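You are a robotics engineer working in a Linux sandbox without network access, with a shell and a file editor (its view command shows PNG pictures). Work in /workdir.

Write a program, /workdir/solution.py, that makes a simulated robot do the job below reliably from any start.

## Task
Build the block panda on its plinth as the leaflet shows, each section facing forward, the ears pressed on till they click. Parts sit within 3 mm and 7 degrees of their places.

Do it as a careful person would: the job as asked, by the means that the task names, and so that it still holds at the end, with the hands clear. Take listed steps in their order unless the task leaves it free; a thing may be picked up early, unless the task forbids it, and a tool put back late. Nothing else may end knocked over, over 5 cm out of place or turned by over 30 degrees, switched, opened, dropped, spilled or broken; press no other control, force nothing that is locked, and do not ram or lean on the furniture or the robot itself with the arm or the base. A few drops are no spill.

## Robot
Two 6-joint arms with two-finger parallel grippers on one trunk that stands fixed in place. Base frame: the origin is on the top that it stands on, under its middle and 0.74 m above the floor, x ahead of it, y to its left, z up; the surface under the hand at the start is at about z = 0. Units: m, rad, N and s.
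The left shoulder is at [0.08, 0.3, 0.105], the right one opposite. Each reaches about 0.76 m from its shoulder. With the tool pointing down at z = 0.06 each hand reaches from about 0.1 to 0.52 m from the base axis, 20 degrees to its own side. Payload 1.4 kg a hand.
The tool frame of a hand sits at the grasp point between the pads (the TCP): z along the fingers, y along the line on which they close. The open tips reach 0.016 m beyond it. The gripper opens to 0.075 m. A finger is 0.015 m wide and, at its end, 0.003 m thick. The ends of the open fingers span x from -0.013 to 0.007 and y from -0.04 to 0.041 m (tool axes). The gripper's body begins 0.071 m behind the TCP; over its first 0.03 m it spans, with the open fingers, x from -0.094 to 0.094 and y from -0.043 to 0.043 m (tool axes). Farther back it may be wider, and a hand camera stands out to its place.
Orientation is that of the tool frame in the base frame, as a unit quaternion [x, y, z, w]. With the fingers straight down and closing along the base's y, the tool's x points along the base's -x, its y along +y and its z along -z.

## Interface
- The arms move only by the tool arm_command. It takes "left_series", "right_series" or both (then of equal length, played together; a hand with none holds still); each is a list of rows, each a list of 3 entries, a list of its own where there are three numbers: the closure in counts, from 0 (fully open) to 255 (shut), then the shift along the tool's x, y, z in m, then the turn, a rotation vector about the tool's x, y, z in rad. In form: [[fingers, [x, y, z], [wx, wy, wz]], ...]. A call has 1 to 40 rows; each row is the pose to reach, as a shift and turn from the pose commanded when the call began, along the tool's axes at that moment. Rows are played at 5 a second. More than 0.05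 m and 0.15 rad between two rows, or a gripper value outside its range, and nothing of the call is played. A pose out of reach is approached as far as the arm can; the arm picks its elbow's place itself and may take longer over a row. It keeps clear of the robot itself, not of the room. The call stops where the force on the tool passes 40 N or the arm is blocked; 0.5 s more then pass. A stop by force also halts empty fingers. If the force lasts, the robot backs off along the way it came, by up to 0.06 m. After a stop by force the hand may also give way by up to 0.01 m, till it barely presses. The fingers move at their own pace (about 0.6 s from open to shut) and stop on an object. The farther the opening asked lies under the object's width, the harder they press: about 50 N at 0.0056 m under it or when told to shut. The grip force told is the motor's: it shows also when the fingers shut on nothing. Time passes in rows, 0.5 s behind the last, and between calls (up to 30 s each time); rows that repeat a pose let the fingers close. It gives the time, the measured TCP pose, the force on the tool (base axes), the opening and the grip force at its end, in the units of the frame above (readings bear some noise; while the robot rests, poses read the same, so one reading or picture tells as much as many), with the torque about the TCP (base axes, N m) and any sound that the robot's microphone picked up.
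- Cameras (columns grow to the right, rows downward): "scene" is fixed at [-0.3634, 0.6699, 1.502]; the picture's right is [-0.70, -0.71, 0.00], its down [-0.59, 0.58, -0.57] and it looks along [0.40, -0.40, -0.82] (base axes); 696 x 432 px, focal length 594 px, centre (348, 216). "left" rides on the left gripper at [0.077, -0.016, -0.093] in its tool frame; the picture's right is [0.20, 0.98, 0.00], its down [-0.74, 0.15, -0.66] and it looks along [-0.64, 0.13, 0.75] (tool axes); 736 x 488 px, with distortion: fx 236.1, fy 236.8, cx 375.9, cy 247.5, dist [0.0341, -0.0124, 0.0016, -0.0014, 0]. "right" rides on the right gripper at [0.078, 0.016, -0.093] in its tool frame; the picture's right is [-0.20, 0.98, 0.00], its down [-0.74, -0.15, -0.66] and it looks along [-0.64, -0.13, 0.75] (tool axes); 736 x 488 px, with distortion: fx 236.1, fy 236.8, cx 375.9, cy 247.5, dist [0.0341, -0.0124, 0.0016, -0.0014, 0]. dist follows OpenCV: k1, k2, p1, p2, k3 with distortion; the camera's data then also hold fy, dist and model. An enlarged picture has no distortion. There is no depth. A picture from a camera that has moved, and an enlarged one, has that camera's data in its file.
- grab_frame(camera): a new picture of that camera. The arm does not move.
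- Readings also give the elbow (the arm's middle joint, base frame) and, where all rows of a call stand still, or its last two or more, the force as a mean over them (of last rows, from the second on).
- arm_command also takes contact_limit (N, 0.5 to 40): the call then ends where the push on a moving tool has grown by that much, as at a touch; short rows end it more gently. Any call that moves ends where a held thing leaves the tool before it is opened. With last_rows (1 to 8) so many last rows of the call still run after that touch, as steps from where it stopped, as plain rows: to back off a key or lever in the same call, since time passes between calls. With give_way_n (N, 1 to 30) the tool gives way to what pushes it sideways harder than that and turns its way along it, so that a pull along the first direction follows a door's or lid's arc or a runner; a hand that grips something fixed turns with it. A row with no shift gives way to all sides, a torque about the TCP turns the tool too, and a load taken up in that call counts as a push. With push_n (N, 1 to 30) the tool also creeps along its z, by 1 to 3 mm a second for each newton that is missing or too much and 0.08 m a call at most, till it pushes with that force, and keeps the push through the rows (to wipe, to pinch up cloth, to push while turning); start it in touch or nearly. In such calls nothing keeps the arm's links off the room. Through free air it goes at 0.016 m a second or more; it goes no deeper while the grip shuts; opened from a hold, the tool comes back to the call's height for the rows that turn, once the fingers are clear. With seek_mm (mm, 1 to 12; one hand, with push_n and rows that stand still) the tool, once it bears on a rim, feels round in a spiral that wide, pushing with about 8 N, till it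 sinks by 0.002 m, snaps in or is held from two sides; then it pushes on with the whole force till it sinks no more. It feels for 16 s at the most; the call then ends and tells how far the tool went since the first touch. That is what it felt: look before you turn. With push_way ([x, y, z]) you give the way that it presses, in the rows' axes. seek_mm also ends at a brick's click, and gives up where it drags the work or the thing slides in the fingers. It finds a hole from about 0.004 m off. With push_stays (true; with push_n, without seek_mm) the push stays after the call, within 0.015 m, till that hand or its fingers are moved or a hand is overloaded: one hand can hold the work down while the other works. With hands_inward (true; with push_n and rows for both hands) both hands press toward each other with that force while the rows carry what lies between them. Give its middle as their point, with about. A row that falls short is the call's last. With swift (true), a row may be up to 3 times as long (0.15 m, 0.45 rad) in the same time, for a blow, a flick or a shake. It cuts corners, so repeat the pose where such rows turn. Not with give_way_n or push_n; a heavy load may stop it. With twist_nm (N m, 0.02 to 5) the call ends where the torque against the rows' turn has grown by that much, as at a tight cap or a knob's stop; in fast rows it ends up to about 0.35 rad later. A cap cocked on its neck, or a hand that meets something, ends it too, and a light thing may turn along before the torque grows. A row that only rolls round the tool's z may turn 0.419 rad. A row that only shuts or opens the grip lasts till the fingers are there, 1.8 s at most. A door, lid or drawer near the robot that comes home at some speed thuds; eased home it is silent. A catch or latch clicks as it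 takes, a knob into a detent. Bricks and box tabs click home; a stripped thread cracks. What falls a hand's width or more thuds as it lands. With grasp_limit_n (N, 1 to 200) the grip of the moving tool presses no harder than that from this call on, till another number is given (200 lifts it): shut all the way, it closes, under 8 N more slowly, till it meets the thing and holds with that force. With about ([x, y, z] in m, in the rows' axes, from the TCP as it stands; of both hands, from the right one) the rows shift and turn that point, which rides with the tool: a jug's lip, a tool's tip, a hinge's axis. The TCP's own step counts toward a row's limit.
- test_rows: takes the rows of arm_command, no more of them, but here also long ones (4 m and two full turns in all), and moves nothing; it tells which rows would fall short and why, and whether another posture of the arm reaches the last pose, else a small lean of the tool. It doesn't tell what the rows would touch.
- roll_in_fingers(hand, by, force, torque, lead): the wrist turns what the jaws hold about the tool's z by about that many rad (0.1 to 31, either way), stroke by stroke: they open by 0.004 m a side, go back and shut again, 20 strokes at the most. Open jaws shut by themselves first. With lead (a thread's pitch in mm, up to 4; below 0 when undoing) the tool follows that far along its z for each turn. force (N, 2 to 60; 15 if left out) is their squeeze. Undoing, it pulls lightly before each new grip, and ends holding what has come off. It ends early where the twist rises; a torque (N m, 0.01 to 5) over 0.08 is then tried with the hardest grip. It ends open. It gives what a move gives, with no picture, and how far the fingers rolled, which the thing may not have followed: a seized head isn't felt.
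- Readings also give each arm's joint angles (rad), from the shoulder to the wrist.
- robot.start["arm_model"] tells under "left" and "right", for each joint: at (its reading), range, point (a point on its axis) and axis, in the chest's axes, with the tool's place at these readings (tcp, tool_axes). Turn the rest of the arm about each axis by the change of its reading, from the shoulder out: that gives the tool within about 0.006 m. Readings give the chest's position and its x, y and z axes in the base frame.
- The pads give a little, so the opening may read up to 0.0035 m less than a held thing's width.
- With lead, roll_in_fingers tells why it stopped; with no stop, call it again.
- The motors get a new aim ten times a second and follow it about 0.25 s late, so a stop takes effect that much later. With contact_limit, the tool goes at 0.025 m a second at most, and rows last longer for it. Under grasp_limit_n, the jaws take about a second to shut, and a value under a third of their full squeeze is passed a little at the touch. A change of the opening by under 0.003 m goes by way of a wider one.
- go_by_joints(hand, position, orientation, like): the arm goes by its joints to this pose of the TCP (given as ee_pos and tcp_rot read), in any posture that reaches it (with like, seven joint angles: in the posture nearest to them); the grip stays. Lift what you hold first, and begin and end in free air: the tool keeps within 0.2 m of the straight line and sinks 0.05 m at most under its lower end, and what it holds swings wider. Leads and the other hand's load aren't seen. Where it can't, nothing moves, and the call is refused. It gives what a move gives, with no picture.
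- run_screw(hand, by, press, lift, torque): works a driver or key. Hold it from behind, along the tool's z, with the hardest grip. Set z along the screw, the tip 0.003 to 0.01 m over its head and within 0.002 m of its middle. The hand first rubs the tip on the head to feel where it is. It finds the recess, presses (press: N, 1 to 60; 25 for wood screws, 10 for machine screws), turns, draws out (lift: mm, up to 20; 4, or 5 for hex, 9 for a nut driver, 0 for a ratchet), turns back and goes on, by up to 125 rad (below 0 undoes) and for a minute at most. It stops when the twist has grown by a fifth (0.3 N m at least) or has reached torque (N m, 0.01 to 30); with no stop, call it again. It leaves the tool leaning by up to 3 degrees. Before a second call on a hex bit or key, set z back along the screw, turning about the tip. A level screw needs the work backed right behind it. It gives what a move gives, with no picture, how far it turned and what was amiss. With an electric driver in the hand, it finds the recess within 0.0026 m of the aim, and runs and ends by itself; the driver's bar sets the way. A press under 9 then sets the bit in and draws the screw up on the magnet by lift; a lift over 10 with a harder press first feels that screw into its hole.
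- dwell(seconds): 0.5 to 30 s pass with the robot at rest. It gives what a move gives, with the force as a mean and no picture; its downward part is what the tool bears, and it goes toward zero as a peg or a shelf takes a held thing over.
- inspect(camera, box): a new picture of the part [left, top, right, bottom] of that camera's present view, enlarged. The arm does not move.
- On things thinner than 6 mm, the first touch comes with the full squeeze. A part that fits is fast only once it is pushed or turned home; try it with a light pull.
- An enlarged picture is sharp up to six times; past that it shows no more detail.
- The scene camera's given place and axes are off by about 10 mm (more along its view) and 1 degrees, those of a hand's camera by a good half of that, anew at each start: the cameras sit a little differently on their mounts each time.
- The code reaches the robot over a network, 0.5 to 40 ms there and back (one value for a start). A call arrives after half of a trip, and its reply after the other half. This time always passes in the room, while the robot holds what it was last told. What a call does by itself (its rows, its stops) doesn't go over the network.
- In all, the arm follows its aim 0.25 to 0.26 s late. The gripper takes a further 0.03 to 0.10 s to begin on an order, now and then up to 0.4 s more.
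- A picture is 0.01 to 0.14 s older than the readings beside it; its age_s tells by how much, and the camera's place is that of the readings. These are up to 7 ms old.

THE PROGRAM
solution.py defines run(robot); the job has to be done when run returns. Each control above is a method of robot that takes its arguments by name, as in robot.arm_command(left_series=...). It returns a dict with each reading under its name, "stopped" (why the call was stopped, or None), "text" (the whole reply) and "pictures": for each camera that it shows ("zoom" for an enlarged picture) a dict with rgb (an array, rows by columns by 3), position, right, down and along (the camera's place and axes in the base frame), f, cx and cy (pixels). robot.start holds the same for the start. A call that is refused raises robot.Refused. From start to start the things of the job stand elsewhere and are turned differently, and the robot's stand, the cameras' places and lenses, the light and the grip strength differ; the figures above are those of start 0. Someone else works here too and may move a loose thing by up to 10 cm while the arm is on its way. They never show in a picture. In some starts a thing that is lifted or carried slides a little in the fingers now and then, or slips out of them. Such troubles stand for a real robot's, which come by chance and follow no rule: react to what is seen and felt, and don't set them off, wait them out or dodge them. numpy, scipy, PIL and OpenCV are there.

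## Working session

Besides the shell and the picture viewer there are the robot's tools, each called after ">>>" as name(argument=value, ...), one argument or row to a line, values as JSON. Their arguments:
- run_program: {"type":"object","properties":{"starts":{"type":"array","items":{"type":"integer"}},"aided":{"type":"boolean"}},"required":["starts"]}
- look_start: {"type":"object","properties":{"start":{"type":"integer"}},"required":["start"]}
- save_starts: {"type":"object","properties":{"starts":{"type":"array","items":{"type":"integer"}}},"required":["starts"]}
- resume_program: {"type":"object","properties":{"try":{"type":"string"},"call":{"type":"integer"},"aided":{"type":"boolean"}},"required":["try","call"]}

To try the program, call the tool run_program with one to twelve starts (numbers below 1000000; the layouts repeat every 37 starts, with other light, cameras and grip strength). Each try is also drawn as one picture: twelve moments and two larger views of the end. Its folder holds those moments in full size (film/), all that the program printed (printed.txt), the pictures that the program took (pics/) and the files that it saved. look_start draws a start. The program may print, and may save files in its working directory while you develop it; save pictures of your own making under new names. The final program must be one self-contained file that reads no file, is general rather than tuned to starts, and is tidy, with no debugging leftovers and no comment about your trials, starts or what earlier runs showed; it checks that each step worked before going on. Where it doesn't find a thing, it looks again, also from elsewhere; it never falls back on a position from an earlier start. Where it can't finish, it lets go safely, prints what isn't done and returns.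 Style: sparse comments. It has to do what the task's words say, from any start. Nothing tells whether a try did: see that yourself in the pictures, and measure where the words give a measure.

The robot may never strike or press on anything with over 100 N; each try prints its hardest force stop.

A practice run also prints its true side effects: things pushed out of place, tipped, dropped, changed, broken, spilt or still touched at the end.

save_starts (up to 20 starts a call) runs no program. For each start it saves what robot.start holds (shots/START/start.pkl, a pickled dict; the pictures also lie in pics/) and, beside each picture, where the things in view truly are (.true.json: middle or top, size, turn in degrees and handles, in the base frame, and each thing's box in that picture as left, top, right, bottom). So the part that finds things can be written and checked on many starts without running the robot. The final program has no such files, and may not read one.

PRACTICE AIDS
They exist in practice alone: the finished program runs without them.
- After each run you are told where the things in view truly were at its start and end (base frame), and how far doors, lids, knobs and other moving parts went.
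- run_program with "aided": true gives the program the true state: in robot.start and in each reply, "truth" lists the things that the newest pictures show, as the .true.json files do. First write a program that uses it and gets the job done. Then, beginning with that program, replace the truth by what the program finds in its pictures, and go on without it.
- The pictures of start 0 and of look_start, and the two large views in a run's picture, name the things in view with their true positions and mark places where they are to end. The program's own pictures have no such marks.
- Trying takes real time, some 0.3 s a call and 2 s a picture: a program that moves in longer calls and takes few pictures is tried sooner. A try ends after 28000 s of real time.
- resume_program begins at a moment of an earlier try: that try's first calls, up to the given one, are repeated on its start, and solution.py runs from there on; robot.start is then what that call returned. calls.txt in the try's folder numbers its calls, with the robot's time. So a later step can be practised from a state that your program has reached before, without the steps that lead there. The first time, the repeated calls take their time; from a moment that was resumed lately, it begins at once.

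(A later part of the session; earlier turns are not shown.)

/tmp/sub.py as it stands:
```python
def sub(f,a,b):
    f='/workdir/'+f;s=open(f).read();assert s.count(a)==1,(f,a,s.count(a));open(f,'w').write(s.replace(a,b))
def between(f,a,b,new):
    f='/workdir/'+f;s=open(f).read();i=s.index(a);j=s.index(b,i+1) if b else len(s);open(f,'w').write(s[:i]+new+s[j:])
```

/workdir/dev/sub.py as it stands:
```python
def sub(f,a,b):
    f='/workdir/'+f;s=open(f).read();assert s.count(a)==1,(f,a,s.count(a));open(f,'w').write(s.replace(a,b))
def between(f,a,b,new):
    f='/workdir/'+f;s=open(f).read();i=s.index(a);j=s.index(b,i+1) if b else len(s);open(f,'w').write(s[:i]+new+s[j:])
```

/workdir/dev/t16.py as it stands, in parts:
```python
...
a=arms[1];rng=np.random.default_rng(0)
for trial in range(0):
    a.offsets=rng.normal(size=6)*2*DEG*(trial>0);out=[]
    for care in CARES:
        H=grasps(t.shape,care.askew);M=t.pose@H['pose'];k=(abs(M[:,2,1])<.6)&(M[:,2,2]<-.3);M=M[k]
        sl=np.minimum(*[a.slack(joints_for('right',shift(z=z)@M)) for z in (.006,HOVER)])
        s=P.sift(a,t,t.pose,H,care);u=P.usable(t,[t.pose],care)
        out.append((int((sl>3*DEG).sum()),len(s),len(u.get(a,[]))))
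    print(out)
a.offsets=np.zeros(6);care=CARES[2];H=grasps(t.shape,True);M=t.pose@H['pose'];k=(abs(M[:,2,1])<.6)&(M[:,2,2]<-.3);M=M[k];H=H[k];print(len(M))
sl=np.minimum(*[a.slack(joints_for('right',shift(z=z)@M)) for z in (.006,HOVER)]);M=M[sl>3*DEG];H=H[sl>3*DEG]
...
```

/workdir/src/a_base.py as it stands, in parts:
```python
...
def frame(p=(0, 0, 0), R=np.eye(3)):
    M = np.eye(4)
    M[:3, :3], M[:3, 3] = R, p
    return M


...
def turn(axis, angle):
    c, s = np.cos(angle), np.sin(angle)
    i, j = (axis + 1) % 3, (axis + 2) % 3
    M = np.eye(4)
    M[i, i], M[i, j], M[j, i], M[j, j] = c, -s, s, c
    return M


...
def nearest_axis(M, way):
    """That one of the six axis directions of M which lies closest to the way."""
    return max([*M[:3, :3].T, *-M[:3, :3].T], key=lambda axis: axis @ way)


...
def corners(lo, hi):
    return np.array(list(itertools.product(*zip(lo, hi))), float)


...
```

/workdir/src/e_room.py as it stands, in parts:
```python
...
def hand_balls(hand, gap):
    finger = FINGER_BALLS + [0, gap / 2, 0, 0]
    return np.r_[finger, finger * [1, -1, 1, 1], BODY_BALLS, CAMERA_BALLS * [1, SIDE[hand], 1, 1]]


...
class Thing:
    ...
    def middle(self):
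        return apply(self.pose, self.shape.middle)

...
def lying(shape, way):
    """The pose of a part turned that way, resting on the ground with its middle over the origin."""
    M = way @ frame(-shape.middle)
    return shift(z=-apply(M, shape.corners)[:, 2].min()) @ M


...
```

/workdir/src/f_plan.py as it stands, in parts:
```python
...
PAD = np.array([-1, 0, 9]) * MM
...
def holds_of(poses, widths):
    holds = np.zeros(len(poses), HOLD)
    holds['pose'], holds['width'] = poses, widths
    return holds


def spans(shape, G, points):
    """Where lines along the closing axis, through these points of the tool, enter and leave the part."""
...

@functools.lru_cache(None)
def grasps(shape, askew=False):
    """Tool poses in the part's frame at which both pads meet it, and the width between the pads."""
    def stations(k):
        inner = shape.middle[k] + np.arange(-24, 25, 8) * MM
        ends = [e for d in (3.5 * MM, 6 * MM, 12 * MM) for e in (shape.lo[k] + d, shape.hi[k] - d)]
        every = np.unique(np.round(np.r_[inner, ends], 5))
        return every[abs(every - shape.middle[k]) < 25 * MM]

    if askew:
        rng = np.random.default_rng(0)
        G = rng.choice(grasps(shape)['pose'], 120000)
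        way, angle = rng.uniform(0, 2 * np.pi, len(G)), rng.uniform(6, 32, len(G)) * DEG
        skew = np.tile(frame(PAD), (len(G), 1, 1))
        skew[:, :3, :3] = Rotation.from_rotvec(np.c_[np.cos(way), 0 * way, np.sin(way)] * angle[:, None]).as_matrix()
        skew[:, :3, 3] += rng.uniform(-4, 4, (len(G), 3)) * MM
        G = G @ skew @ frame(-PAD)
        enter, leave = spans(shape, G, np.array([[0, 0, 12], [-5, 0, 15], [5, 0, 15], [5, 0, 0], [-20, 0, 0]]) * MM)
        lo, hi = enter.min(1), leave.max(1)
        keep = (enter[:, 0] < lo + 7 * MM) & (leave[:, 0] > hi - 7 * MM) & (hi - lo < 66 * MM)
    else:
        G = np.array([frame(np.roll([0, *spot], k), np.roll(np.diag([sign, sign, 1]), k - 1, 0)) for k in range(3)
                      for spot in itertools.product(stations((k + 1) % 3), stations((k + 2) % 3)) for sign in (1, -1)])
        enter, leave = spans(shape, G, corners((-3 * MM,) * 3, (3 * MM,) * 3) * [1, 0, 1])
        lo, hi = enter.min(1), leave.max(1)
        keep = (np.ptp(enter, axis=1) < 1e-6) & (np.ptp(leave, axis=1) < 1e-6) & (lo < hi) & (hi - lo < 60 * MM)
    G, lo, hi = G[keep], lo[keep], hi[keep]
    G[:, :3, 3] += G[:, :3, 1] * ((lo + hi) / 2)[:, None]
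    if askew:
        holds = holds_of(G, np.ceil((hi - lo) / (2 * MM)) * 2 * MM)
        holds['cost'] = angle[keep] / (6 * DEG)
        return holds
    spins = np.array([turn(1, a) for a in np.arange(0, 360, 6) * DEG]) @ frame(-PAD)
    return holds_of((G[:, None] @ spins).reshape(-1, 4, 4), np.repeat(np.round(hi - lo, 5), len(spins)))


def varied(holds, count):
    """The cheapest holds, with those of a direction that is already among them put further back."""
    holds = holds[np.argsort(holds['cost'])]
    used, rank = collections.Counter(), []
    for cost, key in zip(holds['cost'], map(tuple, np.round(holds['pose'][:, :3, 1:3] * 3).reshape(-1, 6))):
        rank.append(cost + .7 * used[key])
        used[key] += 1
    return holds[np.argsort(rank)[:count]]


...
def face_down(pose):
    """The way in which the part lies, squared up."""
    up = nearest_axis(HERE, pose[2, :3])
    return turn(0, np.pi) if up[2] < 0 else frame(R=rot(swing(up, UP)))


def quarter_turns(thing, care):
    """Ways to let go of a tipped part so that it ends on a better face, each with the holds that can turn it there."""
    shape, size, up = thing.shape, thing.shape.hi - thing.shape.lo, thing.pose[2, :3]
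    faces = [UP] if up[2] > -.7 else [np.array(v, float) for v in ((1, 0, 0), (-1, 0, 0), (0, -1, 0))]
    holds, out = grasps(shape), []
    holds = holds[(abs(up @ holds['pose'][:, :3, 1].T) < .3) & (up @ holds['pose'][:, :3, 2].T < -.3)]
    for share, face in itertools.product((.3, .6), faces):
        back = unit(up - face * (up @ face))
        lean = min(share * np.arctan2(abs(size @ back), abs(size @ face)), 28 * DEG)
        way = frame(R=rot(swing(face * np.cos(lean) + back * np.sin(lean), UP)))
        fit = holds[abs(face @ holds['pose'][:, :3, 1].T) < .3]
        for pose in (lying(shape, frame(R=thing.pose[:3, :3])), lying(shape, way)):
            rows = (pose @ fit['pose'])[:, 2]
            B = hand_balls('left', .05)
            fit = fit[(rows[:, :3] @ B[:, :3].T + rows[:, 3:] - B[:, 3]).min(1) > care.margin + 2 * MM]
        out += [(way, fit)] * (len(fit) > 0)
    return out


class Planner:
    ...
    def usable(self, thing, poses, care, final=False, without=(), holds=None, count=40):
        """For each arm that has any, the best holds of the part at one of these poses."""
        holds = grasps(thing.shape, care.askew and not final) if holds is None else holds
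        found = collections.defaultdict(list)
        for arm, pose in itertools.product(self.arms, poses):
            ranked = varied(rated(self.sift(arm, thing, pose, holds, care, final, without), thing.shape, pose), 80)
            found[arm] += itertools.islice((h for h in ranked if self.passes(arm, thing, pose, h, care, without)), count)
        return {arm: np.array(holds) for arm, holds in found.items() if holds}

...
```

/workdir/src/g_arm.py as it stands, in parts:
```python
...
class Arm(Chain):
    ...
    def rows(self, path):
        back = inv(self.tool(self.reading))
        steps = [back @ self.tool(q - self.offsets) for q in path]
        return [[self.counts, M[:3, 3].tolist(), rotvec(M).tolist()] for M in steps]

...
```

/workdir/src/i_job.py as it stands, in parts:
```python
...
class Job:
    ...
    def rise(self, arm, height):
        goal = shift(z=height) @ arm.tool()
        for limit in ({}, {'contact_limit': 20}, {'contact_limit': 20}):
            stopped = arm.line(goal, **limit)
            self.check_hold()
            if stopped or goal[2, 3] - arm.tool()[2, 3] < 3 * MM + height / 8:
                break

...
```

```bash
cd /workdir; cat > /tmp/e1.py <<'EOF'
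exec(open('/workdir/dev/sub.py').read())
F='src/f_plan.py'
between(F,"@functools.lru_cache(None)\ndef grasps","def varied(",'''@functools.lru_cache(None)
def grasps(shape):
    """Tool poses in the part's frame at which both pads meet it, and the width between the pads."""
    def stations(k):
        inner = shape.middle[k] + np.arange(-24, 25, 8) * MM
        ends = [e for d in (3.5 * MM, 6 * MM, 12 * MM) for e in (shape.lo[k] + d, shape.hi[k] - d)]
        every = np.unique(np.round(np.r_[inner, ends], 5))
        return every[abs(every - shape.middle[k]) < 25 * MM]

    G = np.array([frame(np.roll([0, *spot], k), np.roll(np.diag([sign, sign, 1]), k - 1, 0)) for k in range(3)
                  for spot in itertools.product(stations((k + 1) % 3), stations((k + 2) % 3)) for sign in (1, -1)])
    enter, leave = spans(shape, G, corners((-3 * MM,) * 3, (3 * MM,) * 3) * [1, 0, 1])
    lo, hi = enter.min(1), leave.max(1)
    keep = (np.ptp(enter, axis=1) < 1e-6) & (np.ptp(leave, axis=1) < 1e-6) & (lo < hi) & (hi - lo < 60 * MM)
    G[:, :3, 3] += G[:, :3, 1] * ((lo + hi) / 2)[:, None]
    spins = np.array([turn(1, a) for a in np.arange(0, 360, 6) * DEG]) @ frame(-PAD)
    return holds_of((G[keep, None] @ spins).reshape(-1, 4, 4), np.repeat(np.round(hi - lo, 5)[keep], len(spins)))


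def lowest_point(poses):
    """How high the open hand is over the ground at each of these poses."""
    B = hand_balls('left', .05)
    return (poses[:, 2, :3] @ B[:, :3].T + poses[:, 2, 3:] - B[:, 3]).min(1)


@functools.lru_cache(None)
def askew_grasps(shape, up):
    """Holds at which the pads meet the part, lying with that axis up, askew, and turn it as they shut."""
    rng, pose, G = np.random.default_rng(0), lying(shape, face_down(np.array([up] * 3))), grasps(shape)['pose']
    G = rng.choice(G[(lowest_point(pose @ G) > 2 * MM) & (abs(up @ G[:, :3, 1].T) < .5)], 20000)
    way, angle = rng.uniform(0, 2 * np.pi, len(G)), rng.uniform(6, 32, len(G)) * DEG
    skew = np.tile(frame(PAD), (len(G), 1, 1))
    skew[:, :3, :3] = Rotation.from_rotvec(np.c_[np.cos(way), 0 * way, np.sin(way)] * angle[:, None]).as_matrix()
    skew[:, :3, 3] += rng.uniform(-4, 4, (len(G), 3)) * MM
    G = G @ skew @ frame(-PAD)
    enter, leave = spans(shape, G, np.array([[0, 0, 12], [-5, 0, 15], [5, 0, 15], [5, 0, 0], [-20, 0, 0]]) * MM)
    lo, hi = enter.min(1), leave.max(1)
    G[:, :3, 3] += G[:, :3, 1] * ((lo + hi) / 2)[:, None]
    holds = holds_of(G, np.ceil((hi - lo) / (2 * MM)) * 2 * MM)
    holds['cost'] = angle / (6 * DEG)
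    return holds[(enter[:, 0] < lo + 7 * MM) & (leave[:, 0] > hi - 7 * MM) & (hi - lo < 66 * MM) & (lowest_point(pose @ G) > 0)]


''')
sub(F,"""            rows = (pose @ fit['pose'])[:, 2]
            B = hand_balls('left', .05)
            fit = fit[(rows[:, :3] @ B[:, :3].T + rows[:, 3:] - B[:, 3]).min(1) > care.margin + 2 * MM]
""","""            fit = fit[lowest_point(pose @ fit['pose']) > care.margin + 2 * MM]
""")
sub(F,"""        holds = grasps(thing.shape, care.askew and not final) if holds is None else holds
""","""        if holds is None:
            up = tuple(nearest_axis(HERE, thing.pose[2, :3]))
            holds = askew_grasps(thing.shape, up) if care.askew and not final else grasps(thing.shape)
""")
sub('dev/t16.py',"range(0)","range(3)")
sub('dev/t16.py',"H=grasps(t.shape,care.askew)","t0=time.time();H=askew_grasps(t.shape,(0,0,1)) if care.askew else grasps(t.shape)")
sub('dev/t16.py',"len(u.get(a,[]))","len(u.get(a,[])),round(time.time()-t0,1)")
between('dev/t16.py',"a.offsets=np.zeros(6)",None,"")
EOF
python /tmp/e1.py; python dev/t16.py;  (python dev/t12.py 1 0 1 2 3 4 5 6 7 8 9 > /tmp/o1 2>&1 & python dev/t12.py 1 10 11 12 13 14 15 16 17 18 19 > /tmp/o2 2>&1; wait); cat /tmp/o1 /tmp/o2
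```

```text
[(407, 9, 0, 0.1), (407, 9, 0, 0.1), (1031, 29, 12, 0.5), (407, 9, 0, 0.1), (1031, 95, 39, 0.5)]
[(407, 9, 0, 0.1), (407, 9, 0, 0.1), (1028, 29, 12, 0.2), (407, 9, 0, 0.1), (1028, 95, 39, 0.5)]
[(407, 9, 0, 0.1), (407, 9, 0, 0.1), (1044, 29, 12, 0.2), (407, 9, 0, 0.1), (1044, 95, 39, 0.5)]
 0 r23 r22 r23 l23 r23 l23l24 l23 (scarf)r23r23r23 l22 r22 l23 r21r23 r22 r22 l23 12.6
 1 l23 r23 r13 r23 r23 r23 r33 r22 l23 l23r23 l22r22 r23 r22r23 r23 r23 14.8
 2 l23 l23 l23 r23 r23 l23 l23 r23 l22 r22 l22l22 **r24r23 r22 l23 r23 9.6
 3 l23 l23 l23 r23l24 l23 l23 l23 none l12 l22 l13 l22 l23 l23 l22l23 10.3
 4 l23 r23 l23 r23r23 r23 r23 l23 r23 l22 r22 l23 r22r23 r23 r22 r22 9.6
 5 r23 r23 r24 r33 r23 r22 **r22r23 none l22 r22 r22 r23 r23 r23 l23r23 10.7
 6 r23 r23 l23 r23 l23 r23 l23 none l22 **r23r22 l23r23 r23 r23 r23 r23 9.9
 7 l23 l22 l23 l23 l23 l21l23 l23 l23 l12 l22 l12 l22 r22l23 l23 l22l23 12.2
 8 r23 r23 l22 r23r23 r22 l23 r23 l23 l22 r22 r23 r23 r23 r23 none 8.1
 9 r23 **r23r13 l23 r23 l23 ***r23r23 l23 r23 l22 r22 l22 r23 r22r22 l22 r23 12.1
10 l23 l23 l23 l23 l23 l23l23 l23 l22 l12 l22 **l13l13 *r23l23 r22l23 l23 l23 16.3
11 **l23l23 r23l23 l33 r23 l23 l22 l23 r23 l23 l22 l22 r23 r22l23 l22 r22l23 19.0
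12 l23 l23 l23 r23 l23 l23 l23 l23 l22 l22 l22 l23 l23 l23 l23 5.9
13 l23 l23 l23 l12l13 l23 l23l23 l23 none l12 *r22l23 l13l13 l23 r22l33 r22l23 l22l22 26.6
14 l23 r23 l23 r23 r22 l22l23 l23 none l22 r23l22 **l22l23 r22r22 r22r23 l33 l23 16.1
15 l23 r23 r21r2! none l23 r24 l23 r23 l23 r22 l23 r23 r22r23 r22 *l23l22 11.4
16 l23 **r23l23 l23 l23 l23 l23l23 l23 l23 l12 none l12 l23 l23 l13 l23 11.5
17 l23 r23 r23 l22 r22 l24 r23 r23 l22 r23 l22l22 r23 r23 r22 l23 7.8
18 l23 r23 l23 l23 l23 r23 l23 r23 l23 l23 l23 r23 l23 l23 l23 6.1
19 r23 r23 l23 r23 l23 l23 l23 r22 l22 r22 l23r23 r23 r23 r22 r23 7.6
```

>>> run_program(
  starts=[3,6,10,14,15,17],
  aided=true,
)

```text
start 3: the program ran to its end; ended at 823 s after 530 calls; force stops 0; side effects: none; picture: runs/021_start3/film.png
truly, at the start (base frame, m): weighted plinth middle [0.397, 0.202, 0.022], turned -3.0 degrees; hip section middle [0.13, 0.445, 0.017], turned 143.0 degrees; belly section middle [0.378, 0.072, 0.029], turned 20.0 degrees; panda arm middle [0.345, 0.415, 0.036], turned -90.0 degrees; panda leg middle [0.39, 0.341, 0.023], turned -117.0 degrees; panda arm middle [0.384, -0.212, 0.027], turned 79.0 degrees; panda leg middle [0.093, 0.02, 0.014], turned 31.0 degrees; panda foot middle [0.354, -0.007, 0.021], turned 66.0 degrees; shoulder section middle [0.384, 0.526, 0.026], turned 114.0 degrees; panda scarf middle [0.226, 0.152, 0.023], turned -94.0 degrees; snout section middle [0.275, 0.655, 0.017], turned 22.0 degrees; eye section middle [0.417, -0.103, 0.026], turned -90.0 degrees; head top middle [0.345, -0.11, 0.023], turned -90.0 degrees; panda ear middle [0.305, 0.46, 0.021], turned -102.0 degrees; panda ear middle [0.149, 0.209, 0.012], turned -106.0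 degrees; green project board middle [0.345, 0.205, 0.007], turned -90.0 degrees
truly, at the end (base frame, m): weighted plinth middle [0.397, 0.202, 0.022], turned -4.0 degrees; hip section middle [0.4, 0.238, 0.042], turned -3.0 degrees; belly section middle [0.4, 0.234, 0.069], turned -3.0 degrees; panda arm middle [0.344, 0.233, 0.052], turned -3.0 degrees; panda leg middle [0.373, 0.181, 0.039], turned -3.0 degrees; panda foot middle [0.417, 0.162, 0.055], turned -4.0 degrees; panda arm middle [0.454, 0.226, 0.052], turned -3.0 degrees; panda leg middle [0.419, 0.178, 0.039], turned -4.0 degrees; panda foot middle [0.373, 0.165, 0.055], turned -3.0 degrees; shoulder section middle [0.401, 0.238, 0.096], turned -2.0 degrees; panda scarf middle [0.401, 0.235, 0.117], turned -2.0 degrees; snout section middle [0.401, 0.231, 0.138], turned -2.0 degrees; eye section middle [0.402, 0.235, 0.162], turned -2.0 degrees; head top middle [0.402, 0.235, 0.183], turned -1.0 degrees; panda ear middle [0.37, 0.24, 0.199], turned 178.0 degrees; panda ear middle [0.434, 0.238, 0.199], turned 178.0 degrees
n 16 max err [14.2  3.6  1.3  1.2  0.5  0.8] bad [('foot', 'ear', [0.14, 0.3, 0.01], [-7.0, 90.0, 0.0, -1.0, -0.0, -71.0])]
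survey views 20 real 318
Step 4: a part has been moved.
Step 4: something is in the way of the arm.
Step 4: something is in the way of the arm.
The panda is built.
real 1496 calls 529
hip 0.5/1 (0.5/1) bel 0.7/1 (0.2/0) arm 0.9/1 (0.9/1) arm 0.5/1 (0.5/1) leg 0.8/1 (0.8/1) leg 0.7/0 (0.7/0) foo 2.0/1 (1.0/0) foo 0.8/0 (1.0/0) sho 1.5/2 (0.8/1) sca 2.0/2 (1.0/0) sno 2.2/2 (0.1/0) eye 3.0/2 (0.9/0) hea 3.0/3 (0.0/1) ear 2.5/2 (0.7/1) ear 3.5/2 (0.7/1)

start 6: the program ran to its end; ended at 947 s after 509 calls; force stops 0; side effects: none; picture: runs/021_start6/film.png
truly, at the start (base frame, m): weighted plinth middle [0.402, 0.01, 0.022], turned -98.0 degrees; hip section middle [0.278, 0.049, 0.026], turned 96.0 degrees; belly section middle [0.44, -0.17, 0.029], turned -90.0 degrees; panda arm middle [0.348, 0.32, 0.036], turned -55.0 degrees; panda leg middle [0.371, 0.243, 0.023], turned -121.0 degrees; panda arm middle [0.378, -0.139, 0.036], turned 151.0 degrees; panda leg middle [0.227, -0.055, 0.023], turned -65.0 degrees; panda foot middle [0.107, -0.039, 0.012], turned 121.0 degrees; shoulder section middle [0.453, 0.295, 0.026], turned -90.0 degrees; panda scarf middle [0.584, -0.295, 0.014], turned -102.0 degrees; snout section middle [0.148, 0.166, 0.017], turned 102.0 degrees; eye section middle [0.445, -0.31, 0.026], turned -90.0 degrees; head top middle [0.345, -0.31, 0.023], turned -90.0 degrees; panda ear middle [0.223, 0.096, 0.021], turned 10.0 degrees; panda ear middle [0.253, -0.241, 0.021], turned -67.0 degrees; green project board middle [0.345, 0.005, 0.007], turned -90.0 degrees
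truly, at the end (base frame, m): weighted plinth middle [0.402, 0.01, 0.022], turned -98.0 degrees; hip section middle [0.438, 0.005, 0.042], turned 82.0 degrees; belly section middle [0.433, 0.005, 0.069], turned -98.0 degrees; panda arm middle [0.438, 0.06, 0.052], turned -98.0 degrees; panda leg middle [0.377, -0.01, 0.039], turned -98.0 degrees; panda foot middle [0.368, 0.038, 0.055], turned -98.0 degrees; panda arm middle [0.423, -0.049, 0.052], turned -98.0 degrees; panda leg middle [0.383, 0.036, 0.039], turned -98.0 degrees; panda foot middle [0.361, -0.007, 0.055], turned -98.0 degrees; shoulder section middle [0.437, 0.005, 0.096], turned -98.0 degrees; panda scarf middle [0.433, 0.006, 0.117], turned -98.0 degrees; snout section middle [0.429, 0.006, 0.138], turned -98.0 degrees; eye section middle [0.433, 0.004, 0.162], turned -98.0 degrees; head top middle [0.433, 0.004, 0.183], turned -98.0 degrees; panda ear middle [0.441, 0.035, 0.199], turned -97.0 degrees; panda ear middle [0.432, -0.028, 0.199], turned 80.0 degrees
n 16 max err [9.1 5.9 1.9 0.5 0.7 1.7] bad [('foot', 'arm', [0.26, 0.27, 0.02], [-88.0, -49.0, 0.0, 0.0, 0.0, 63.0])]
survey views 20 real 277
Step 10: the right hand was stopped.
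Step 10: the plinth is not where it was.
Step 11: the snout does not go onto its pegs.
Step 14: the ear is not where it was.
The panda is built.
real 1746 calls 508
hip 0.4/0 (0.4/0) bel 0.9/0 (1.2/0) arm 1.0/0 (1.0/0) arm 1.2/0 (1.2/0) leg 0.6/0 (0.6/0) leg 1.0/0 (1.0/0) foo 1.5/0 (1.0/0) foo 1.1/0 (0.9/0) sho 0.6/0 (0.6/0) sca 0.8/0 (0.4/0) sno 0.7/0 (0.6/0) eye 1.7/0 (1.4/0) hea 1.7/0 (0.0/0) ear 2.1/1 (0.7/1) ear 1.8/2 (0.8/2)

start 10: the program ran to its end; ended at 862 s after 520 calls; force stops 0; side effects: none; picture: runs/021_start10/film.png
truly, at the start (base frame, m): weighted plinth middle [0.365, 0.205, 0.022], turned -90.0 degrees; hip section middle [0.081, 0.484, 0.017], turned 65.0 degrees; belly section middle [0.136, 0.156, 0.02], turned 72.0 degrees; panda arm middle [0.369, 0.339, 0.036], turned -80.0 degrees; panda leg middle [0.223, 0.297, 0.023], turned -114.0 degrees; panda foot middle [0.288, 0.389, 0.021], turned -171.0 degrees; panda arm middle [0.245, 0.224, 0.036], turned 0.0 degrees; panda leg middle [0.133, 0.051, 0.014], turned -156.0 degrees; panda foot middle [0.443, 0.015, 0.021], turned 38.0 degrees; shoulder section middle [0.453, 0.495, 0.026], turned -90.0 degrees; panda scarf middle [0.245, -0.11, 0.023], turned -90.0 degrees; snout section middle [0.232, 0.628, 0.017], turned -180.0 degrees; eye section middle [0.535, -0.129, 0.017], turned -89.0 degrees; head top middle [0.446, -0.105, 0.023], turned 63.0 degrees; panda ear middle [0.228, 0.388, 0.021], turned 128.0 degrees; panda ear middle [0.297, -0.019, 0.021], turned 172.0 degrees
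truly, at the end (base frame, m): weighted plinth middle [0.365, 0.205, 0.022], turned -90.0 degrees; hip section middle [0.401, 0.204, 0.042], turned -90.0 degrees; belly section middle [0.397, 0.204, 0.069], turned -89.0 degrees; panda arm middle [0.393, 0.15, 0.052], turned -90.0 degrees; panda leg middle [0.343, 0.182, 0.039], turned -90.0 degrees; panda foot middle [0.326, 0.228, 0.055], turned -90.0 degrees; panda arm middle [0.393, 0.26, 0.052], turned -90.0 degrees; panda leg middle [0.342, 0.229, 0.039], turned -91.0 degrees; panda foot middle [0.327, 0.183, 0.055], turned -90.0 degrees; shoulder section middle [0.401, 0.204, 0.096], turned 91.0 degrees; panda scarf middle [0.397, 0.205, 0.117], turned -89.0 degrees; snout section middle [0.393, 0.204, 0.138], turned -90.0 degrees; eye section middle [0.397, 0.204, 0.162], turned -90.0 degrees; head top middle [0.397, 0.203, 0.183], turned -90.0 degrees; panda ear middle [0.401, 0.235, 0.199], turned 90.0 degrees; panda ear middle [0.401, 0.171, 0.199], turned 90.0 degrees
n 16 max err [16.3 11.3  1.9  0.9  1.6  1.6] bad []
survey views 33 real 406
Step 12: the fingers do not get round the eyes.
Step 12: the fingers do not get round the eyes.
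The panda is built.
real 1479 calls 519
hip 1.0/0 (1.0/0) bel 0.9/1 (0.1/1) arm 0.5/0 (0.5/0) arm 0.5/0 (0.5/0) leg 0.8/1 (0.8/1) leg 1.0/0 (1.0/0) foo 0.5/0 (1.4/1) foo 1.6/0 (1.1/0) sho 1.0/1 (0.1/0) sca 0.1/1 (1.1/0) sno 1.0/0 (1.0/1) eye 1.0/0 (0.0/0) hea 2.0/0 (1.0/0) ear 2.1/0 (0.5/0) ear 2.1/0 (0.5/0)

start 14: the program ran to its end; ended at 934 s after 507 calls; force stops 0; side effects: none; picture: runs/021_start14/film.png
truly, at the start (base frame, m): weighted plinth middle [0.365, 0.005, 0.022], turned -90.0 degrees; hip section middle [0.284, 0.268, 0.026], turned 122.0 degrees; belly section middle [0.452, -0.193, 0.029], turned 104.0 degrees; panda arm middle [0.466, 0.177, 0.036], turned -18.0 degrees; panda leg middle [0.386, 0.141, 0.023], turned 99.0 degrees; panda foot middle [0.35, 0.314, 0.021], turned 80.0 degrees; panda arm middle [0.221, -0.148, 0.036], turned -177.0 degrees; panda leg middle [0.228, -0.065, 0.023], turned 74.0 degrees; shoulder section middle [0.453, 0.295, 0.026], turned -90.0 degrees; panda scarf middle [0.291, -0.267, 0.023], turned 62.0 degrees; snout section middle [0.537, 0.277, 0.017], turned 91.0 degrees; eye section middle [0.409, -0.295, 0.026], turned -16.0 degrees; head top middle [0.545, -0.339, 0.014], turned -67.0 degrees; panda ear middle [0.209, 0.361, 0.021], turned 94.0 degrees; panda ear middle [0.152, -0.161, 0.012], turned 121.0 degrees; green project board middle [0.345, 0.005, 0.007], turned -90.0 degrees
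truly, at the end (base frame, m): weighted plinth middle [0.365, 0.005, 0.022], turned -90.0 degrees; belly section middle [0.396, 0.005, 0.069], turned -90.0 degrees; panda arm middle [0.393, 0.06, 0.052], turned -90.0 degrees; panda leg middle [0.342, -0.018, 0.039], turned -91.0 degrees; panda foot middle [0.326, 0.028, 0.055], turned -90.0 degrees; panda arm middle [0.393, -0.05, 0.052], turned -90.0 degrees; panda leg middle [0.342, 0.028, 0.039], turned -90.0 degrees; panda foot middle [0.326, -0.017, 0.055], turned -90.0 degrees; shoulder section middle [0.4, 0.004, 0.096], turned 90.0 degrees; panda scarf middle [0.396, 0.004, 0.117], turned -90.0 degrees; snout section middle [0.391, 0.004, 0.138], turned -90.0 degrees; eye section middle [0.395, 0.004, 0.162], turned -90.0 degrees; head top middle [0.395, 0.003, 0.183], turned -90.0 degrees; panda ear middle [0.399, 0.035, 0.199], turned -89.0 degrees; panda ear middle [0.399, -0.029, 0.199], turned 89.0 degrees; red t-shirt middle [0.315, 0.699, 0.024], its own corners (two of the hem, then the upper outer ends) [[0.345, 0.706, 0.001], [0.323, 0.718, 0.001], [0.266, 0.675, 0.001], [0.331, 0.779, 0.007]], the middle of its top edge [0.316, 0.638, 0.01], 23% lying open
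n 16 max err [11.3  9.7  1.9  0.4  0.5  1.2] bad [('foot', 'scarf', [0.21, -0.24, 0.02], [-80.0, 26.0, 3.0, 0.0, 0.0, 103.0])]
survey views 28 real 325
Step 1: the left arm was stopped on its way.
Step 6: the leg is not where it was.
Step 13: the right arm was stopped on its way.
The panda is built.
real 1504 calls 506
hip 0.0/0 (0.0/0) bel 1.0/0 (1.0/0) arm 0.5/0 (0.5/0) arm 0.5/0 (0.5/0) leg 0.2/0 (0.2/0) leg 0.2/1 (0.2/1) foo 0.5/0 (0.5/0) foo 1.3/0 (0.9/1) sho 1.4/0 (1.0/0) sca 1.4/0 (0.0/0) sno 2.2/0 (1.0/0) eye 2.2/0 (0.0/0) hea 2.8/0 (1.0/0) ear 2.9/1 (0.5/1) ear 2.9/1 (0.5/1)

start 15: the program ran to its end; ended at 919 s after 519 calls; force stops 0; side effects: none; picture: runs/021_start15/film.png
truly, at the start (base frame, m): weighted plinth middle [0.386, -0.007, 0.022], turned 165.0 degrees; hip section middle [0.131, 0.029, 0.017], turned 13.0 degrees; belly section middle [0.44, -0.27, 0.029], turned -90.0 degrees; panda leg middle [0.458, 0.203, 0.023], turned -118.0 degrees; panda foot middle [0.437, 0.265, 0.021], turned 123.0 degrees; panda arm middle [0.265, -0.232, 0.036], turned -15.0 degrees; panda leg middle [0.336, -0.212, 0.023], turned 168.0 degrees; panda foot middle [0.212, -0.04, 0.021], turned -9.0 degrees; shoulder section middle [0.537, 0.248, 0.017], turned 98.0 degrees; panda scarf middle [0.245, -0.41, 0.023], turned -90.0 degrees; snout section middle [0.335, 0.192, 0.026], turned 90.0 degrees; eye section middle [0.445, -0.41, 0.026], turned -90.0 degrees; head top middle [0.352, -0.379, 0.023], turned 3.0 degrees; panda ear middle [0.185, 0.333, 0.012], turned 128.0 degrees; panda ear middle [0.391, -0.167, 0.021], turned -160.0 degrees; green project board middle [0.345, -0.095, 0.007], turned -90.0 degrees
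truly, at the end (base frame, m): weighted plinth middle [0.385, -0.007, 0.022], turned 165.0 degrees; hip section middle [0.375, -0.042, 0.042], turned 165.0 degrees; belly section middle [0.376, -0.038, 0.069], turned 165.0 degrees; panda arm middle [0.43, -0.048, 0.052], turned 166.0 degrees; panda leg middle [0.414, 0.009, 0.039], turned 165.0 degrees; panda foot middle [0.418, 0.025, 0.055], turned 165.0 degrees; panda arm middle [0.324, -0.02, 0.052], turned 166.0 degrees; panda leg middle [0.368, 0.021, 0.039], turned 165.0 degrees; panda foot middle [0.372, 0.036, 0.055], turned 165.0 degrees; shoulder section middle [0.374, -0.043, 0.096], turned 165.0 degrees; panda scarf middle [0.376, -0.039, 0.117], turned 166.0 degrees; snout section middle [0.377, -0.036, 0.138], turned 165.0 degrees; eye section middle [0.377, -0.04, 0.162], turned 166.0 degrees; head top middle [0.377, -0.04, 0.183], turned 166.0 degrees; panda ear middle [0.345, -0.037, 0.199], turned 165.0 degrees; panda ear middle [0.407, -0.052, 0.199], turned 166.0 degrees
n 16 max err [16.6  6.7  5.4  0.4  0.7  0.7] bad [('arm', 'hip', [0.23, 0.12, 0.04], [96.0, 86.0, 8.0, 0.0, 0.0, 75.0])]
survey views 16 real 204
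Step 3: the arm has slid too far in the fingers.
Step 3: the right hand was stopped.
Step 3: the right hand was stopped.
The panda is built.
real 1722 calls 518
hip 0.7/0 (0.7/0) bel 0.7/0 (0.1/0) arm 1.0/1 (1.0/1) arm 0.8/1 (0.8/1) leg 0.7/0 (0.7/0) leg 0.6/0 (0.6/0) foo 0.8/0 (0.8/0) foo 1.1/0 (0.7/0) sho 2.1/0 (1.5/0) sca 1.3/1 (1.0/1) sno 2.1/0 (0.9/1) eye 2.1/1 (1.0/1) hea 2.1/1 (0.0/0) ear 2.0/1 (0.6/0) ear 3.6/0 (1.0/1)

start 17: the program ran to its end; ended at 879 s after 499 calls; force stops 0; side effects: none; picture: runs/021_start17/film.png
truly, at the start (base frame, m): weighted plinth middle [0.362, -0.034, 0.022], turned 86.0 degrees; hip section middle [0.276, 0.23, 0.026], turned 34.0 degrees; belly section middle [0.18, 0.005, 0.029], turned 131.0 degrees; panda arm middle [0.224, 0.152, 0.036], turned -107.0 degrees; panda leg middle [0.177, -0.099, 0.023], turned -55.0 degrees; panda foot middle [0.235, 0.086, 0.021], turned 66.0 degrees; panda arm middle [0.222, -0.329, 0.036], turned 42.0 degrees; panda leg middle [0.269, -0.257, 0.023], turned 74.0 degrees; panda foot middle [0.343, -0.461, 0.012], turned 50.0 degrees; shoulder section middle [0.357, 0.188, 0.026], turned 89.0 degrees; panda scarf middle [0.404, -0.215, 0.023], turned -37.0 degrees; snout section middle [0.177, 0.39, 0.02], turned 50.0 degrees; eye section middle [0.401, -0.327, 0.026], turned 40.0 degrees; head top middle [0.295, -0.36, 0.023], turned -90.0 degrees; panda ear middle [0.195, 0.295, 0.021], turned -90.0 degrees; panda ear middle [0.114, -0.175, 0.012], turned 167.0 degrees
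truly, at the end (base frame, m): weighted plinth middle [0.362, -0.034, 0.022], turned 86.0 degrees; hip section middle [0.326, -0.031, 0.042], turned -94.0 degrees; belly section middle [0.33, -0.031, 0.069], turned 86.0 degrees; panda arm middle [0.339, 0.023, 0.052], turned 86.0 degrees; panda leg middle [0.387, -0.012, 0.039], turned 85.0 degrees; panda foot middle [0.4, -0.06, 0.055], turned 85.0 degrees; panda arm middle [0.33, -0.087, 0.052], turned 86.0 degrees; panda foot middle [0.403, -0.013, 0.055], turned 85.0 degrees; shoulder section middle [0.326, -0.031, 0.096], turned 86.0 degrees; panda scarf middle [0.33, -0.031, 0.117], turned 86.0 degrees; snout section middle [0.333, -0.031, 0.138], turned 86.0 degrees; eye section middle [0.329, -0.031, 0.162], turned 86.0 degrees; head top middle [0.329, -0.031, 0.183], turned 86.0 degrees; panda ear middle [0.327, 0.001, 0.199], turned -94.0 degrees; panda ear middle [0.322, -0.063, 0.199], turned -94.0 degrees; red t-shirt middle [0.265, 0.649, 0.024], its own corners (two of the hem, then the upper outer ends) [[0.295, 0.656, 0.001], [0.273, 0.668, 0.001], [0.216, 0.625, 0.001], [0.281, 0.729, 0.007]], the middle of its top edge [0.266, 0.588, 0.01], 23% lying open
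n 16 max err [14.9  6.7  4.6  3.6  1.3  0.4] bad []
survey views 19 real 241
Step 2: the plinth is not where it was.
Step 15: the ear does not lie in the fingers as it should.
Step 15: a part has been moved.
The panda is built.
real 1450 calls 498
hip 0.5/0 (0.5/0) bel 0.8/0 (0.3/0) arm 0.6/0 (0.6/0) arm 1.2/0 (1.2/0) leg 46.9/1 (46.9/1) leg 0.6/1 (0.6/1) foo 0.9/1 (46.7/0) foo 0.9/1 (0.6/0) sho 0.5/0 (0.3/0) sca 0.8/0 (0.3/0) sno 1.5/0 (1.0/0) eye 1.3/0 (0.3/0) hea 1.3/0 (0.0/0) ear 2.0/0 (1.0/0) ear 1.5/0 (0.6/0)
```

```bash
cd /workdir; for s in 3 14 15; do echo start $s; grep "^PLAN\|^ see" runs/021_start$s/detail.txt | awk '/PLAN/{if(p)print h,a,b,c;p=1;h=$3 $4 $9 $10;a=b=c=""} /see/{a=b;b=c;s=$0;sub(/.*\] own/,"",s);t=$0;sub(/^[^[]*/,"",t);sub(/own.*/,"",t);gsub(/ +/," ",t);gsub(/ +/," ",s);c=t s} END{print h,a,b,c}' | grep "shoul\|scarf\|snout\|eyes\|head\|ear" | tr -d "'(" | cut -c1-230; done
```

```text
start 3
shoulder,left,18,18) [ 0.2 -0.7 14.6 -0.2 -0.2 -0.5]  [ 0.4 -0.9 0.1 0.2] [ 0.5 -0.8 0.3 -0.1 -0.4 -0.8]  [ 0.7 -1.1 0.2 0.6] [ 0.2 -0.8 0.4 -0.2 -0.2 -0.4]  [ 0.7 -1.2 0.2 0.4]
scarf,left,12,11) [ 1. 0.5 12.2 -0.1 0.1 0.3]  [ 0.3 0.1 -0.2 0.4] [ 0.4 0.9 0.3 -0.1 -0.8 -0. ]  [ 0.2 0.2 -0.2 0.5] [ 0.7 0.8 -0.4 -0.3 -0.5 -0. ]  [ 0.3 0. -0.1 0.6]
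snout,left,18,17) [ 0.2 -0.1 13.7 -0.1 0. 0.2]  [0.3 0.2 0.1 0.1] [ 0.2 -0.3 -0.3 -0.4 -0.3 -0.2]  [0.3 0.2 0.1 0.1] [ 0.3 -0.5 0.5 -0.2 -0.2 -0. ]  [ 0.8 -0.4 0.1 0.3]
eyes,left,37,35) [ 0.7 -0.4 13.9 -0.3 0.3 0.1]  [-0.1 0. 0.1 0. ] [ 0.4 -0.2 0.2 0.1 -1.1 0.2]  [ 0.1 -0. 0.1 -0. ] [ 0. -0.1 0. -0. -0.7 0.2]  [-0. 0.2 0. 0.3]
head,left,25,23) [ 0.5 0. 12.5 0.2 0.4 0. ]  [-0.2 0.2 0.1 0.4] [ 0.1 -0.1 0.1 -0.3 -0.6 -0.1]  [-0.1 0.2 0. 0.3] [ 0.2 -0.2 -0.1 -0.5 -0.5 -0.2]  [-0.3 0.2 0. 0.4]
ear,left,24,23)  [ 0.1 -0.4 25. -0. 0.8 -0.2]  [-0.2 0.1 -0.1 0.3] [ 0.2 -0.6 11.9 -0.1 -0. -0.2]  [0.1 0.1 0. 0.2]
ear,left,-1,0)   
ear,left,24,23)  [-1.5 -4.9 22.8 1.6 1.5 -0.2]  [-0.1 0.2 0.4 0.1] [-0. -0.5 11.6 0.2 0.7 0.2]  [-0.1 0.3 0.3 0.1]
start 14
shoulder,left,24,24) [ 0.3 -0.9 12.7 -0. 0.1 -0.3]  [-0.6 0.6 -0.1 -0. ] [-0.5 -0.1 0.7 0.3 -0.1 0. ]  [-0.7 0.1 0. -0. ] [-0. -0.2 0.2 -0.1 -0.1 0. ]  [-0.7 0.4 -0. 0.2]
scarf,right,6,6)   
scarf,left,30,30) [ 0.7 0.6 13.8 0.1 -0.3 0. ]  [-0.2 0.2 -0.1 0.1] [ 0. -0.2 0.8 0.4 -0.1 -0.1]  [-0.1 -0. -0.1 0.2] [ 0.8 -0.5 -0.1 -0.8 0. -0.4]  [ 0.1 0. -0.1 0.3]
snout,left,6,6)   
snout,left,29,30) [-0.1 -0.9 11.4 -0.2 0.4 -0.3]  [ 0.2 -0.3 0.3 0.4] [-0. -0.2 0.3 -0.1 -0.4 -0. ]  [-0.1 -0.4 0.2 0.1] [-0.2 -0.5 0.4 -0.5 0.1 0. ]  [ 0.1 -0.6 0.2 0.2]
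eyes,right,12,12)   
eyes,right,36,36) [-0.3 -1. 10.8 -0.2 -0.6 0.1]  [ 0. -0.2 0. -0. ] [-0.1 0.3 -0.6 -0.3 -0.5 0.1]  [ 0.1 -0.1 -0. -0.1] [-0. 0.1 -0.8 -0.9 -1. 0.3]  [ 0.1 -0. 0. -0.1]
head,right,18,18)   
head,right,36,37)   
head,right,42,42) [-0.5 -0.8 11.9 -0.3 0.2 -0.4]  [-0.1 -0.1 0.4 0.2] [-0.6 -0.2 -1.7 0. 0.2 0.3]  [-0.1 -0.1 0. 0.2] [-0.4 -0.5 -2.3 -0.7 0.1 0.2]  [0.1 0.2 0. 0.1]
ear,left,36,36) [-0.5 -0.9 27.2 1. 0.9 -0.5]  [-0. 0.5 0. 0.3] [-0.2 -1.4 12.4 -0.4 0.8 -0.2]  [-0.1 0.5 0. 0.2] [-0.2 -0.4 13.8 0. 0.4 -0.2]  [-0.1 0.4 -0. 0.3]
ear,right,36,36)  [-3.8 2.7 24.4 0.6 -1.1 0.6]  [ 0. 0.2 -0.2 0. ] [ 0.1 0.3 13.2 -0.2 0.5 -0.1]  [ 0. 0.2 -0.1 -0.1]
start 15
shoulder,left,30,29) [ 0.1 -0.8 13.2 -0.3 0.2 -0. ]  [-0.1 -0.4 0. 0.2] [-1.2 0.8 0.7 0.5 0.2 0.1]  [ 0.1 -0. 0. 0. ] [-1.1 0.7 0.7 0.1 0.1 0.1]  [ 0. 0. 0. -0.]
scarf,right,0,0) [ 0.1 -0.6 9.8 -0.3 0.9 -0.3]  [ 0.5 -0.2 0.1 0.1] [ 0.6 1. 1.4 -0. -0.6 -0.4]  [-1. -0.5 0.1 0.3] [ 0.3 -0.3 0.8 0.3 0.3 0.2]  [-0.9 0.4 -0.1 0.3]
snout,left,30,29) [ 0.6 0.1 11.2 -0.2 -0.3 -0.4]  [-0.2 0.4 0.3 0.4] [ 0.5 -0.3 1.1 0.2 0.6 0.2]  [0.4 0.2 0.3 0.3] [ 0.5 -0.4 0.1 0.5 -0.8 0.3]  [ 0.7 -0. 0.2 0.1]
eyes,right,18,18) [ 1. -0.6 12.9 -0. 0.1 0. ]  [ 0.1 0.3 -0. 0.4] [-0.3 0.4 0. -0.2 -0.2 -0. ]  [ 0.1 0.3 -0. 0.4] [-0.4 0.5 -0.5 0.1 -0.7 -0. ]  [0.1 0.2 0. 0.4]
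head,right,-7,-6) [-0.1 0.4 11.5 -2.6 1.4 0.2]  [-0.1 -0. -0. 0. ] [-0.5 -1.1 1.1 -1.6 0.4 0.3]  [ 0.2 0.1 -0. 0. ] [-0.5 0.3 0.8 -0.1 1.3 0.1]  [-0.1 -0.1 -0. -0.1]
ear,right,36,35)  [ 4. -1.2 23.5 0.2 -1.4 -0.1]  [ 0.1 0.1 -0.2 0. ] [-0.3 -0.8 14.8 -0.3 -0.2 -0.3]  [ 0. 0. -0.1 0. ]
ear,left,-24,-24)  [-3.8 -0.9 24.5 -0.2 1. 0.4]  [-0. -0.2 0. 0. ] [ 0.1 -0.5 11.7 -1. -0.5 0.1]  [ 0. -0.1 0. 0. ]
```

```bash
cd /workdir; t(){ grep -n -B$3 -A$4 "TROUBLE $2" runs/021_start$1/detail.txt | cut -c1-175 | sed "s/{'contact_limit': /c/; s/stopped in row//; s/  */ /g" | head -$5; echo; }; t 3 "something" 6 0 16; t 6 "the right hand was" 5 12 20; t 10 "the fingers" 7 0 16
```

```text
269- play r 25 err [ 0.7 0.8 2.7 0.6 0.2 -0.3] F [0. 0. 0.] gap 31.5 
270-travel 6.2s right [ 0.34 -0.11 0.09] [ 0.7 0.8 2.7 0.6 0.2 -0.3]
271- refit 138 0.2s arm [0.97 0.96 0.48] [ 0.1 -0. -0. -0.1 -0.1 -0.2]
272- play r 3 c20} err [ 0.2 -1.4 4.7 -0.4 -0.6 0.1] F [-3. -0. 12.] gap 31.5 
273- play r 8 c12} err [-0.2 -1.8 21.1 -0.6 -0.4 0.4] F [-4. -2. 1.] gap 31.5 STOP 3 (right hand): the force on the tool changed by as muc 
274- play r 9 c19} err [-0.8 -1.8 21.2 -0.5 -0.4 0.4] F [-2. -3. 3.] gap 31.5 STOP 5 (right hand): the force on the tool changed by as muc 
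275:TROUBLE something is in the way of the arm
--
277- play r 14 err [ 0.3 -0. 0.2 0.5 0.3 -0.4] F [1. 1. 2.] gap 31.5 
278-travel 4.2s right [ 0.41 -0.07 0.08] [ 0.3 -0. 0.2 0.5 0.3 -0.4]
279- refit 139 0.2s arm [0.96 0.95 0.33] [-0.2 -0.4 0.4 -0.1 -0. 0.1]
280- play r 3 c20} err [-0.2 0.3 3.2 0.3 -0.1 -0. ] F [ 2. 1. 10.] gap 31.5 
281- play r 8 c12} err [ 0.1 1.1 19.1 0.4 -0.5 0. ] F [-7. -4. 2.] gap 31.2 STOP 5 (right hand): the force on the tool changed by as muc 
282- play r 8 c19} err [ 0.3 1.2 20.1 0.2 -0.1 0. ] F [-0. -2. 3.] gap 31.2 STOP 5 (right hand): the force on the tool changed by as muc 
283:TROUBLE something is in the way of the arm

418- guess 184 0.0s tipped [ 0.44 -0.01] []
419- guess 185 0.0s tipped [ 0.44 -0.01] []
420- guess 186 0.9s [ 0.37 -0.03] [('ear', -19645, [0.0, 0.0, 1.0]), ('ear', -19645, [0.0, 0.0, 1.0])]
421- refit 187 0.5s scarf [1.03 1. 0.41] [1.4 2.9 3.3 0. 0.2 0.6]
422- play r 2 c20} err [15.1 -4.3 -1.3 -0.5 -3.7 -0.1] F [-2. 2. -5.] gap 49.3 
423:TROUBLE the right hand was stopped
424- play r 17 err [ 129.6 -275. -92.8 24.5 16.2 -31.4] F [ 4. 0. -0.] gap 75.0 {'right hand out of reach, approached as far as the arm can': 'row 2 (row 2: joint 4
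425-travel 0.9s right [ 0.58 -0.3 0.08] [ 129.6 -275. -92.8 24.5 16.2 -31.4]
426- refit 188 1.1s plinth [0.55 0.9 0.58] [ 11.8 -19.6 7.9 0.7 0.6 -2.2]
427- guess 190 0.2s [ 0.44 -0.02] [('ear', -34397, [0.0, 0.0, 1.0]), ('ear', -34397, [0.0, 0.0, 1.0])]
428- guess 191 0.2s [ 0.38 -0.05] [('ear', -23039, [0.0, 0.0, 1.0]), ('ear', -23039, [0.0, 0.0, 1.0])]
429- guess 192 0.2s [ 0.33 -0.03] [('ear', -17478, [0.0, 0.0, 1.0]), ('ear', -17478, [0.0, 0.0, 1.0])]
430- guess 193 0.3s [0.33 0.02] [('eyes', -27916, [0.0, 0.0, -1.26])]
431- guess 194 1.0s tipped [0.33 0.02] [('eyes', -27878, [0.0, 0.0, 1.0]), ('eyes', -27878, [0.0, 0.0, 1.0])]
432-STATE call 266 built 10 t 455 472
433-PLAN 2.9s ('scarf', 'right', False, 0, 48, 'tilt', -24, -24)
434- play r 35 err [-6. 0.4 -1.3 0.3 1.4 -0.4] F [-8. 2. 0.] gap 57.1 
435-travel 8.8s right [ 0.57 -0.32 0.06] [-6. 0.4 -1.3 0.3 1.4 -0.4]

583- guess 244 2.8s tipped [0.3 0.17] [('eyes', -43617, [0.64, 0.56, 0.02]), ('eyes', -44053, [0.66, 0.61, -0.12])]
584- refit 245 0.5s eyes [1.03 1. 0.39] [-0.4 -0.6 0.8 -0.2 0.1 0. ]
585- play r 2 c20} err [ 1.7 1.2 -0.2 -0. -0.2 -0.1] F [ 1. -1. -0.] gap 57.0 
586- play r 2 c20} err [-0.5 -0.4 -0.2 -0.2 0.5 -0.1] F [-2. 0. -1.] gap 57.0 
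587- play r 6 c12} err [-0.6 1.2 3.9 0.7 0.3 0. ] F [4. 0. 4.] gap 57.0 
588- play r 2 c12} err [-1. 1.1 4.3 1. -0.2 -0.1] F [ 4. -1. 8.] gap 57.0 
589- play r 2 err [ 0.2 0.4 -4.9 -0.1 -0. 0. ] F [-2. -1. 2.] gap 57.0 
590:TROUBLE the fingers do not get round the eyes
--
597- play r 23 err [-3.8 0.6 -0.1 0. -0.3 -0.2] F [-9. -2. -2.] gap 57.0 
598-travel 4.0s right [ 0.53 -0.11 0.06] [-3.8 0.6 -0.1 0. -0.3 -0.2]
599- refit 249 0.3s eyes [1.03 1. 0.36] [ 0.5 -2.2 -1.8 0.3 0.3 0.1]
600- play r 2 c20} err [ 1.4 -1. -0.7 -0.3 -0.1 -0.2] F [-3. -0. -1.] gap 57.0 
601- play r 6 c12} err [-0.5 1.1 3.6 1.1 0.5 -0.1] F [ 8. -1. 5.] gap 57.0 
602- play r 2 c12} err [ 0.2 0.2 3. 0.6 0.1 -0. ] F [-4. -2. 5.] gap 57.0 
603- play r 2 c12} err [-0.8 1.8 4.5 0.6 -0.2 0.1] F [-0. -0. 0.] gap 57.0 STOP 2 (right hand): the force on the tool changed by as muc 
```

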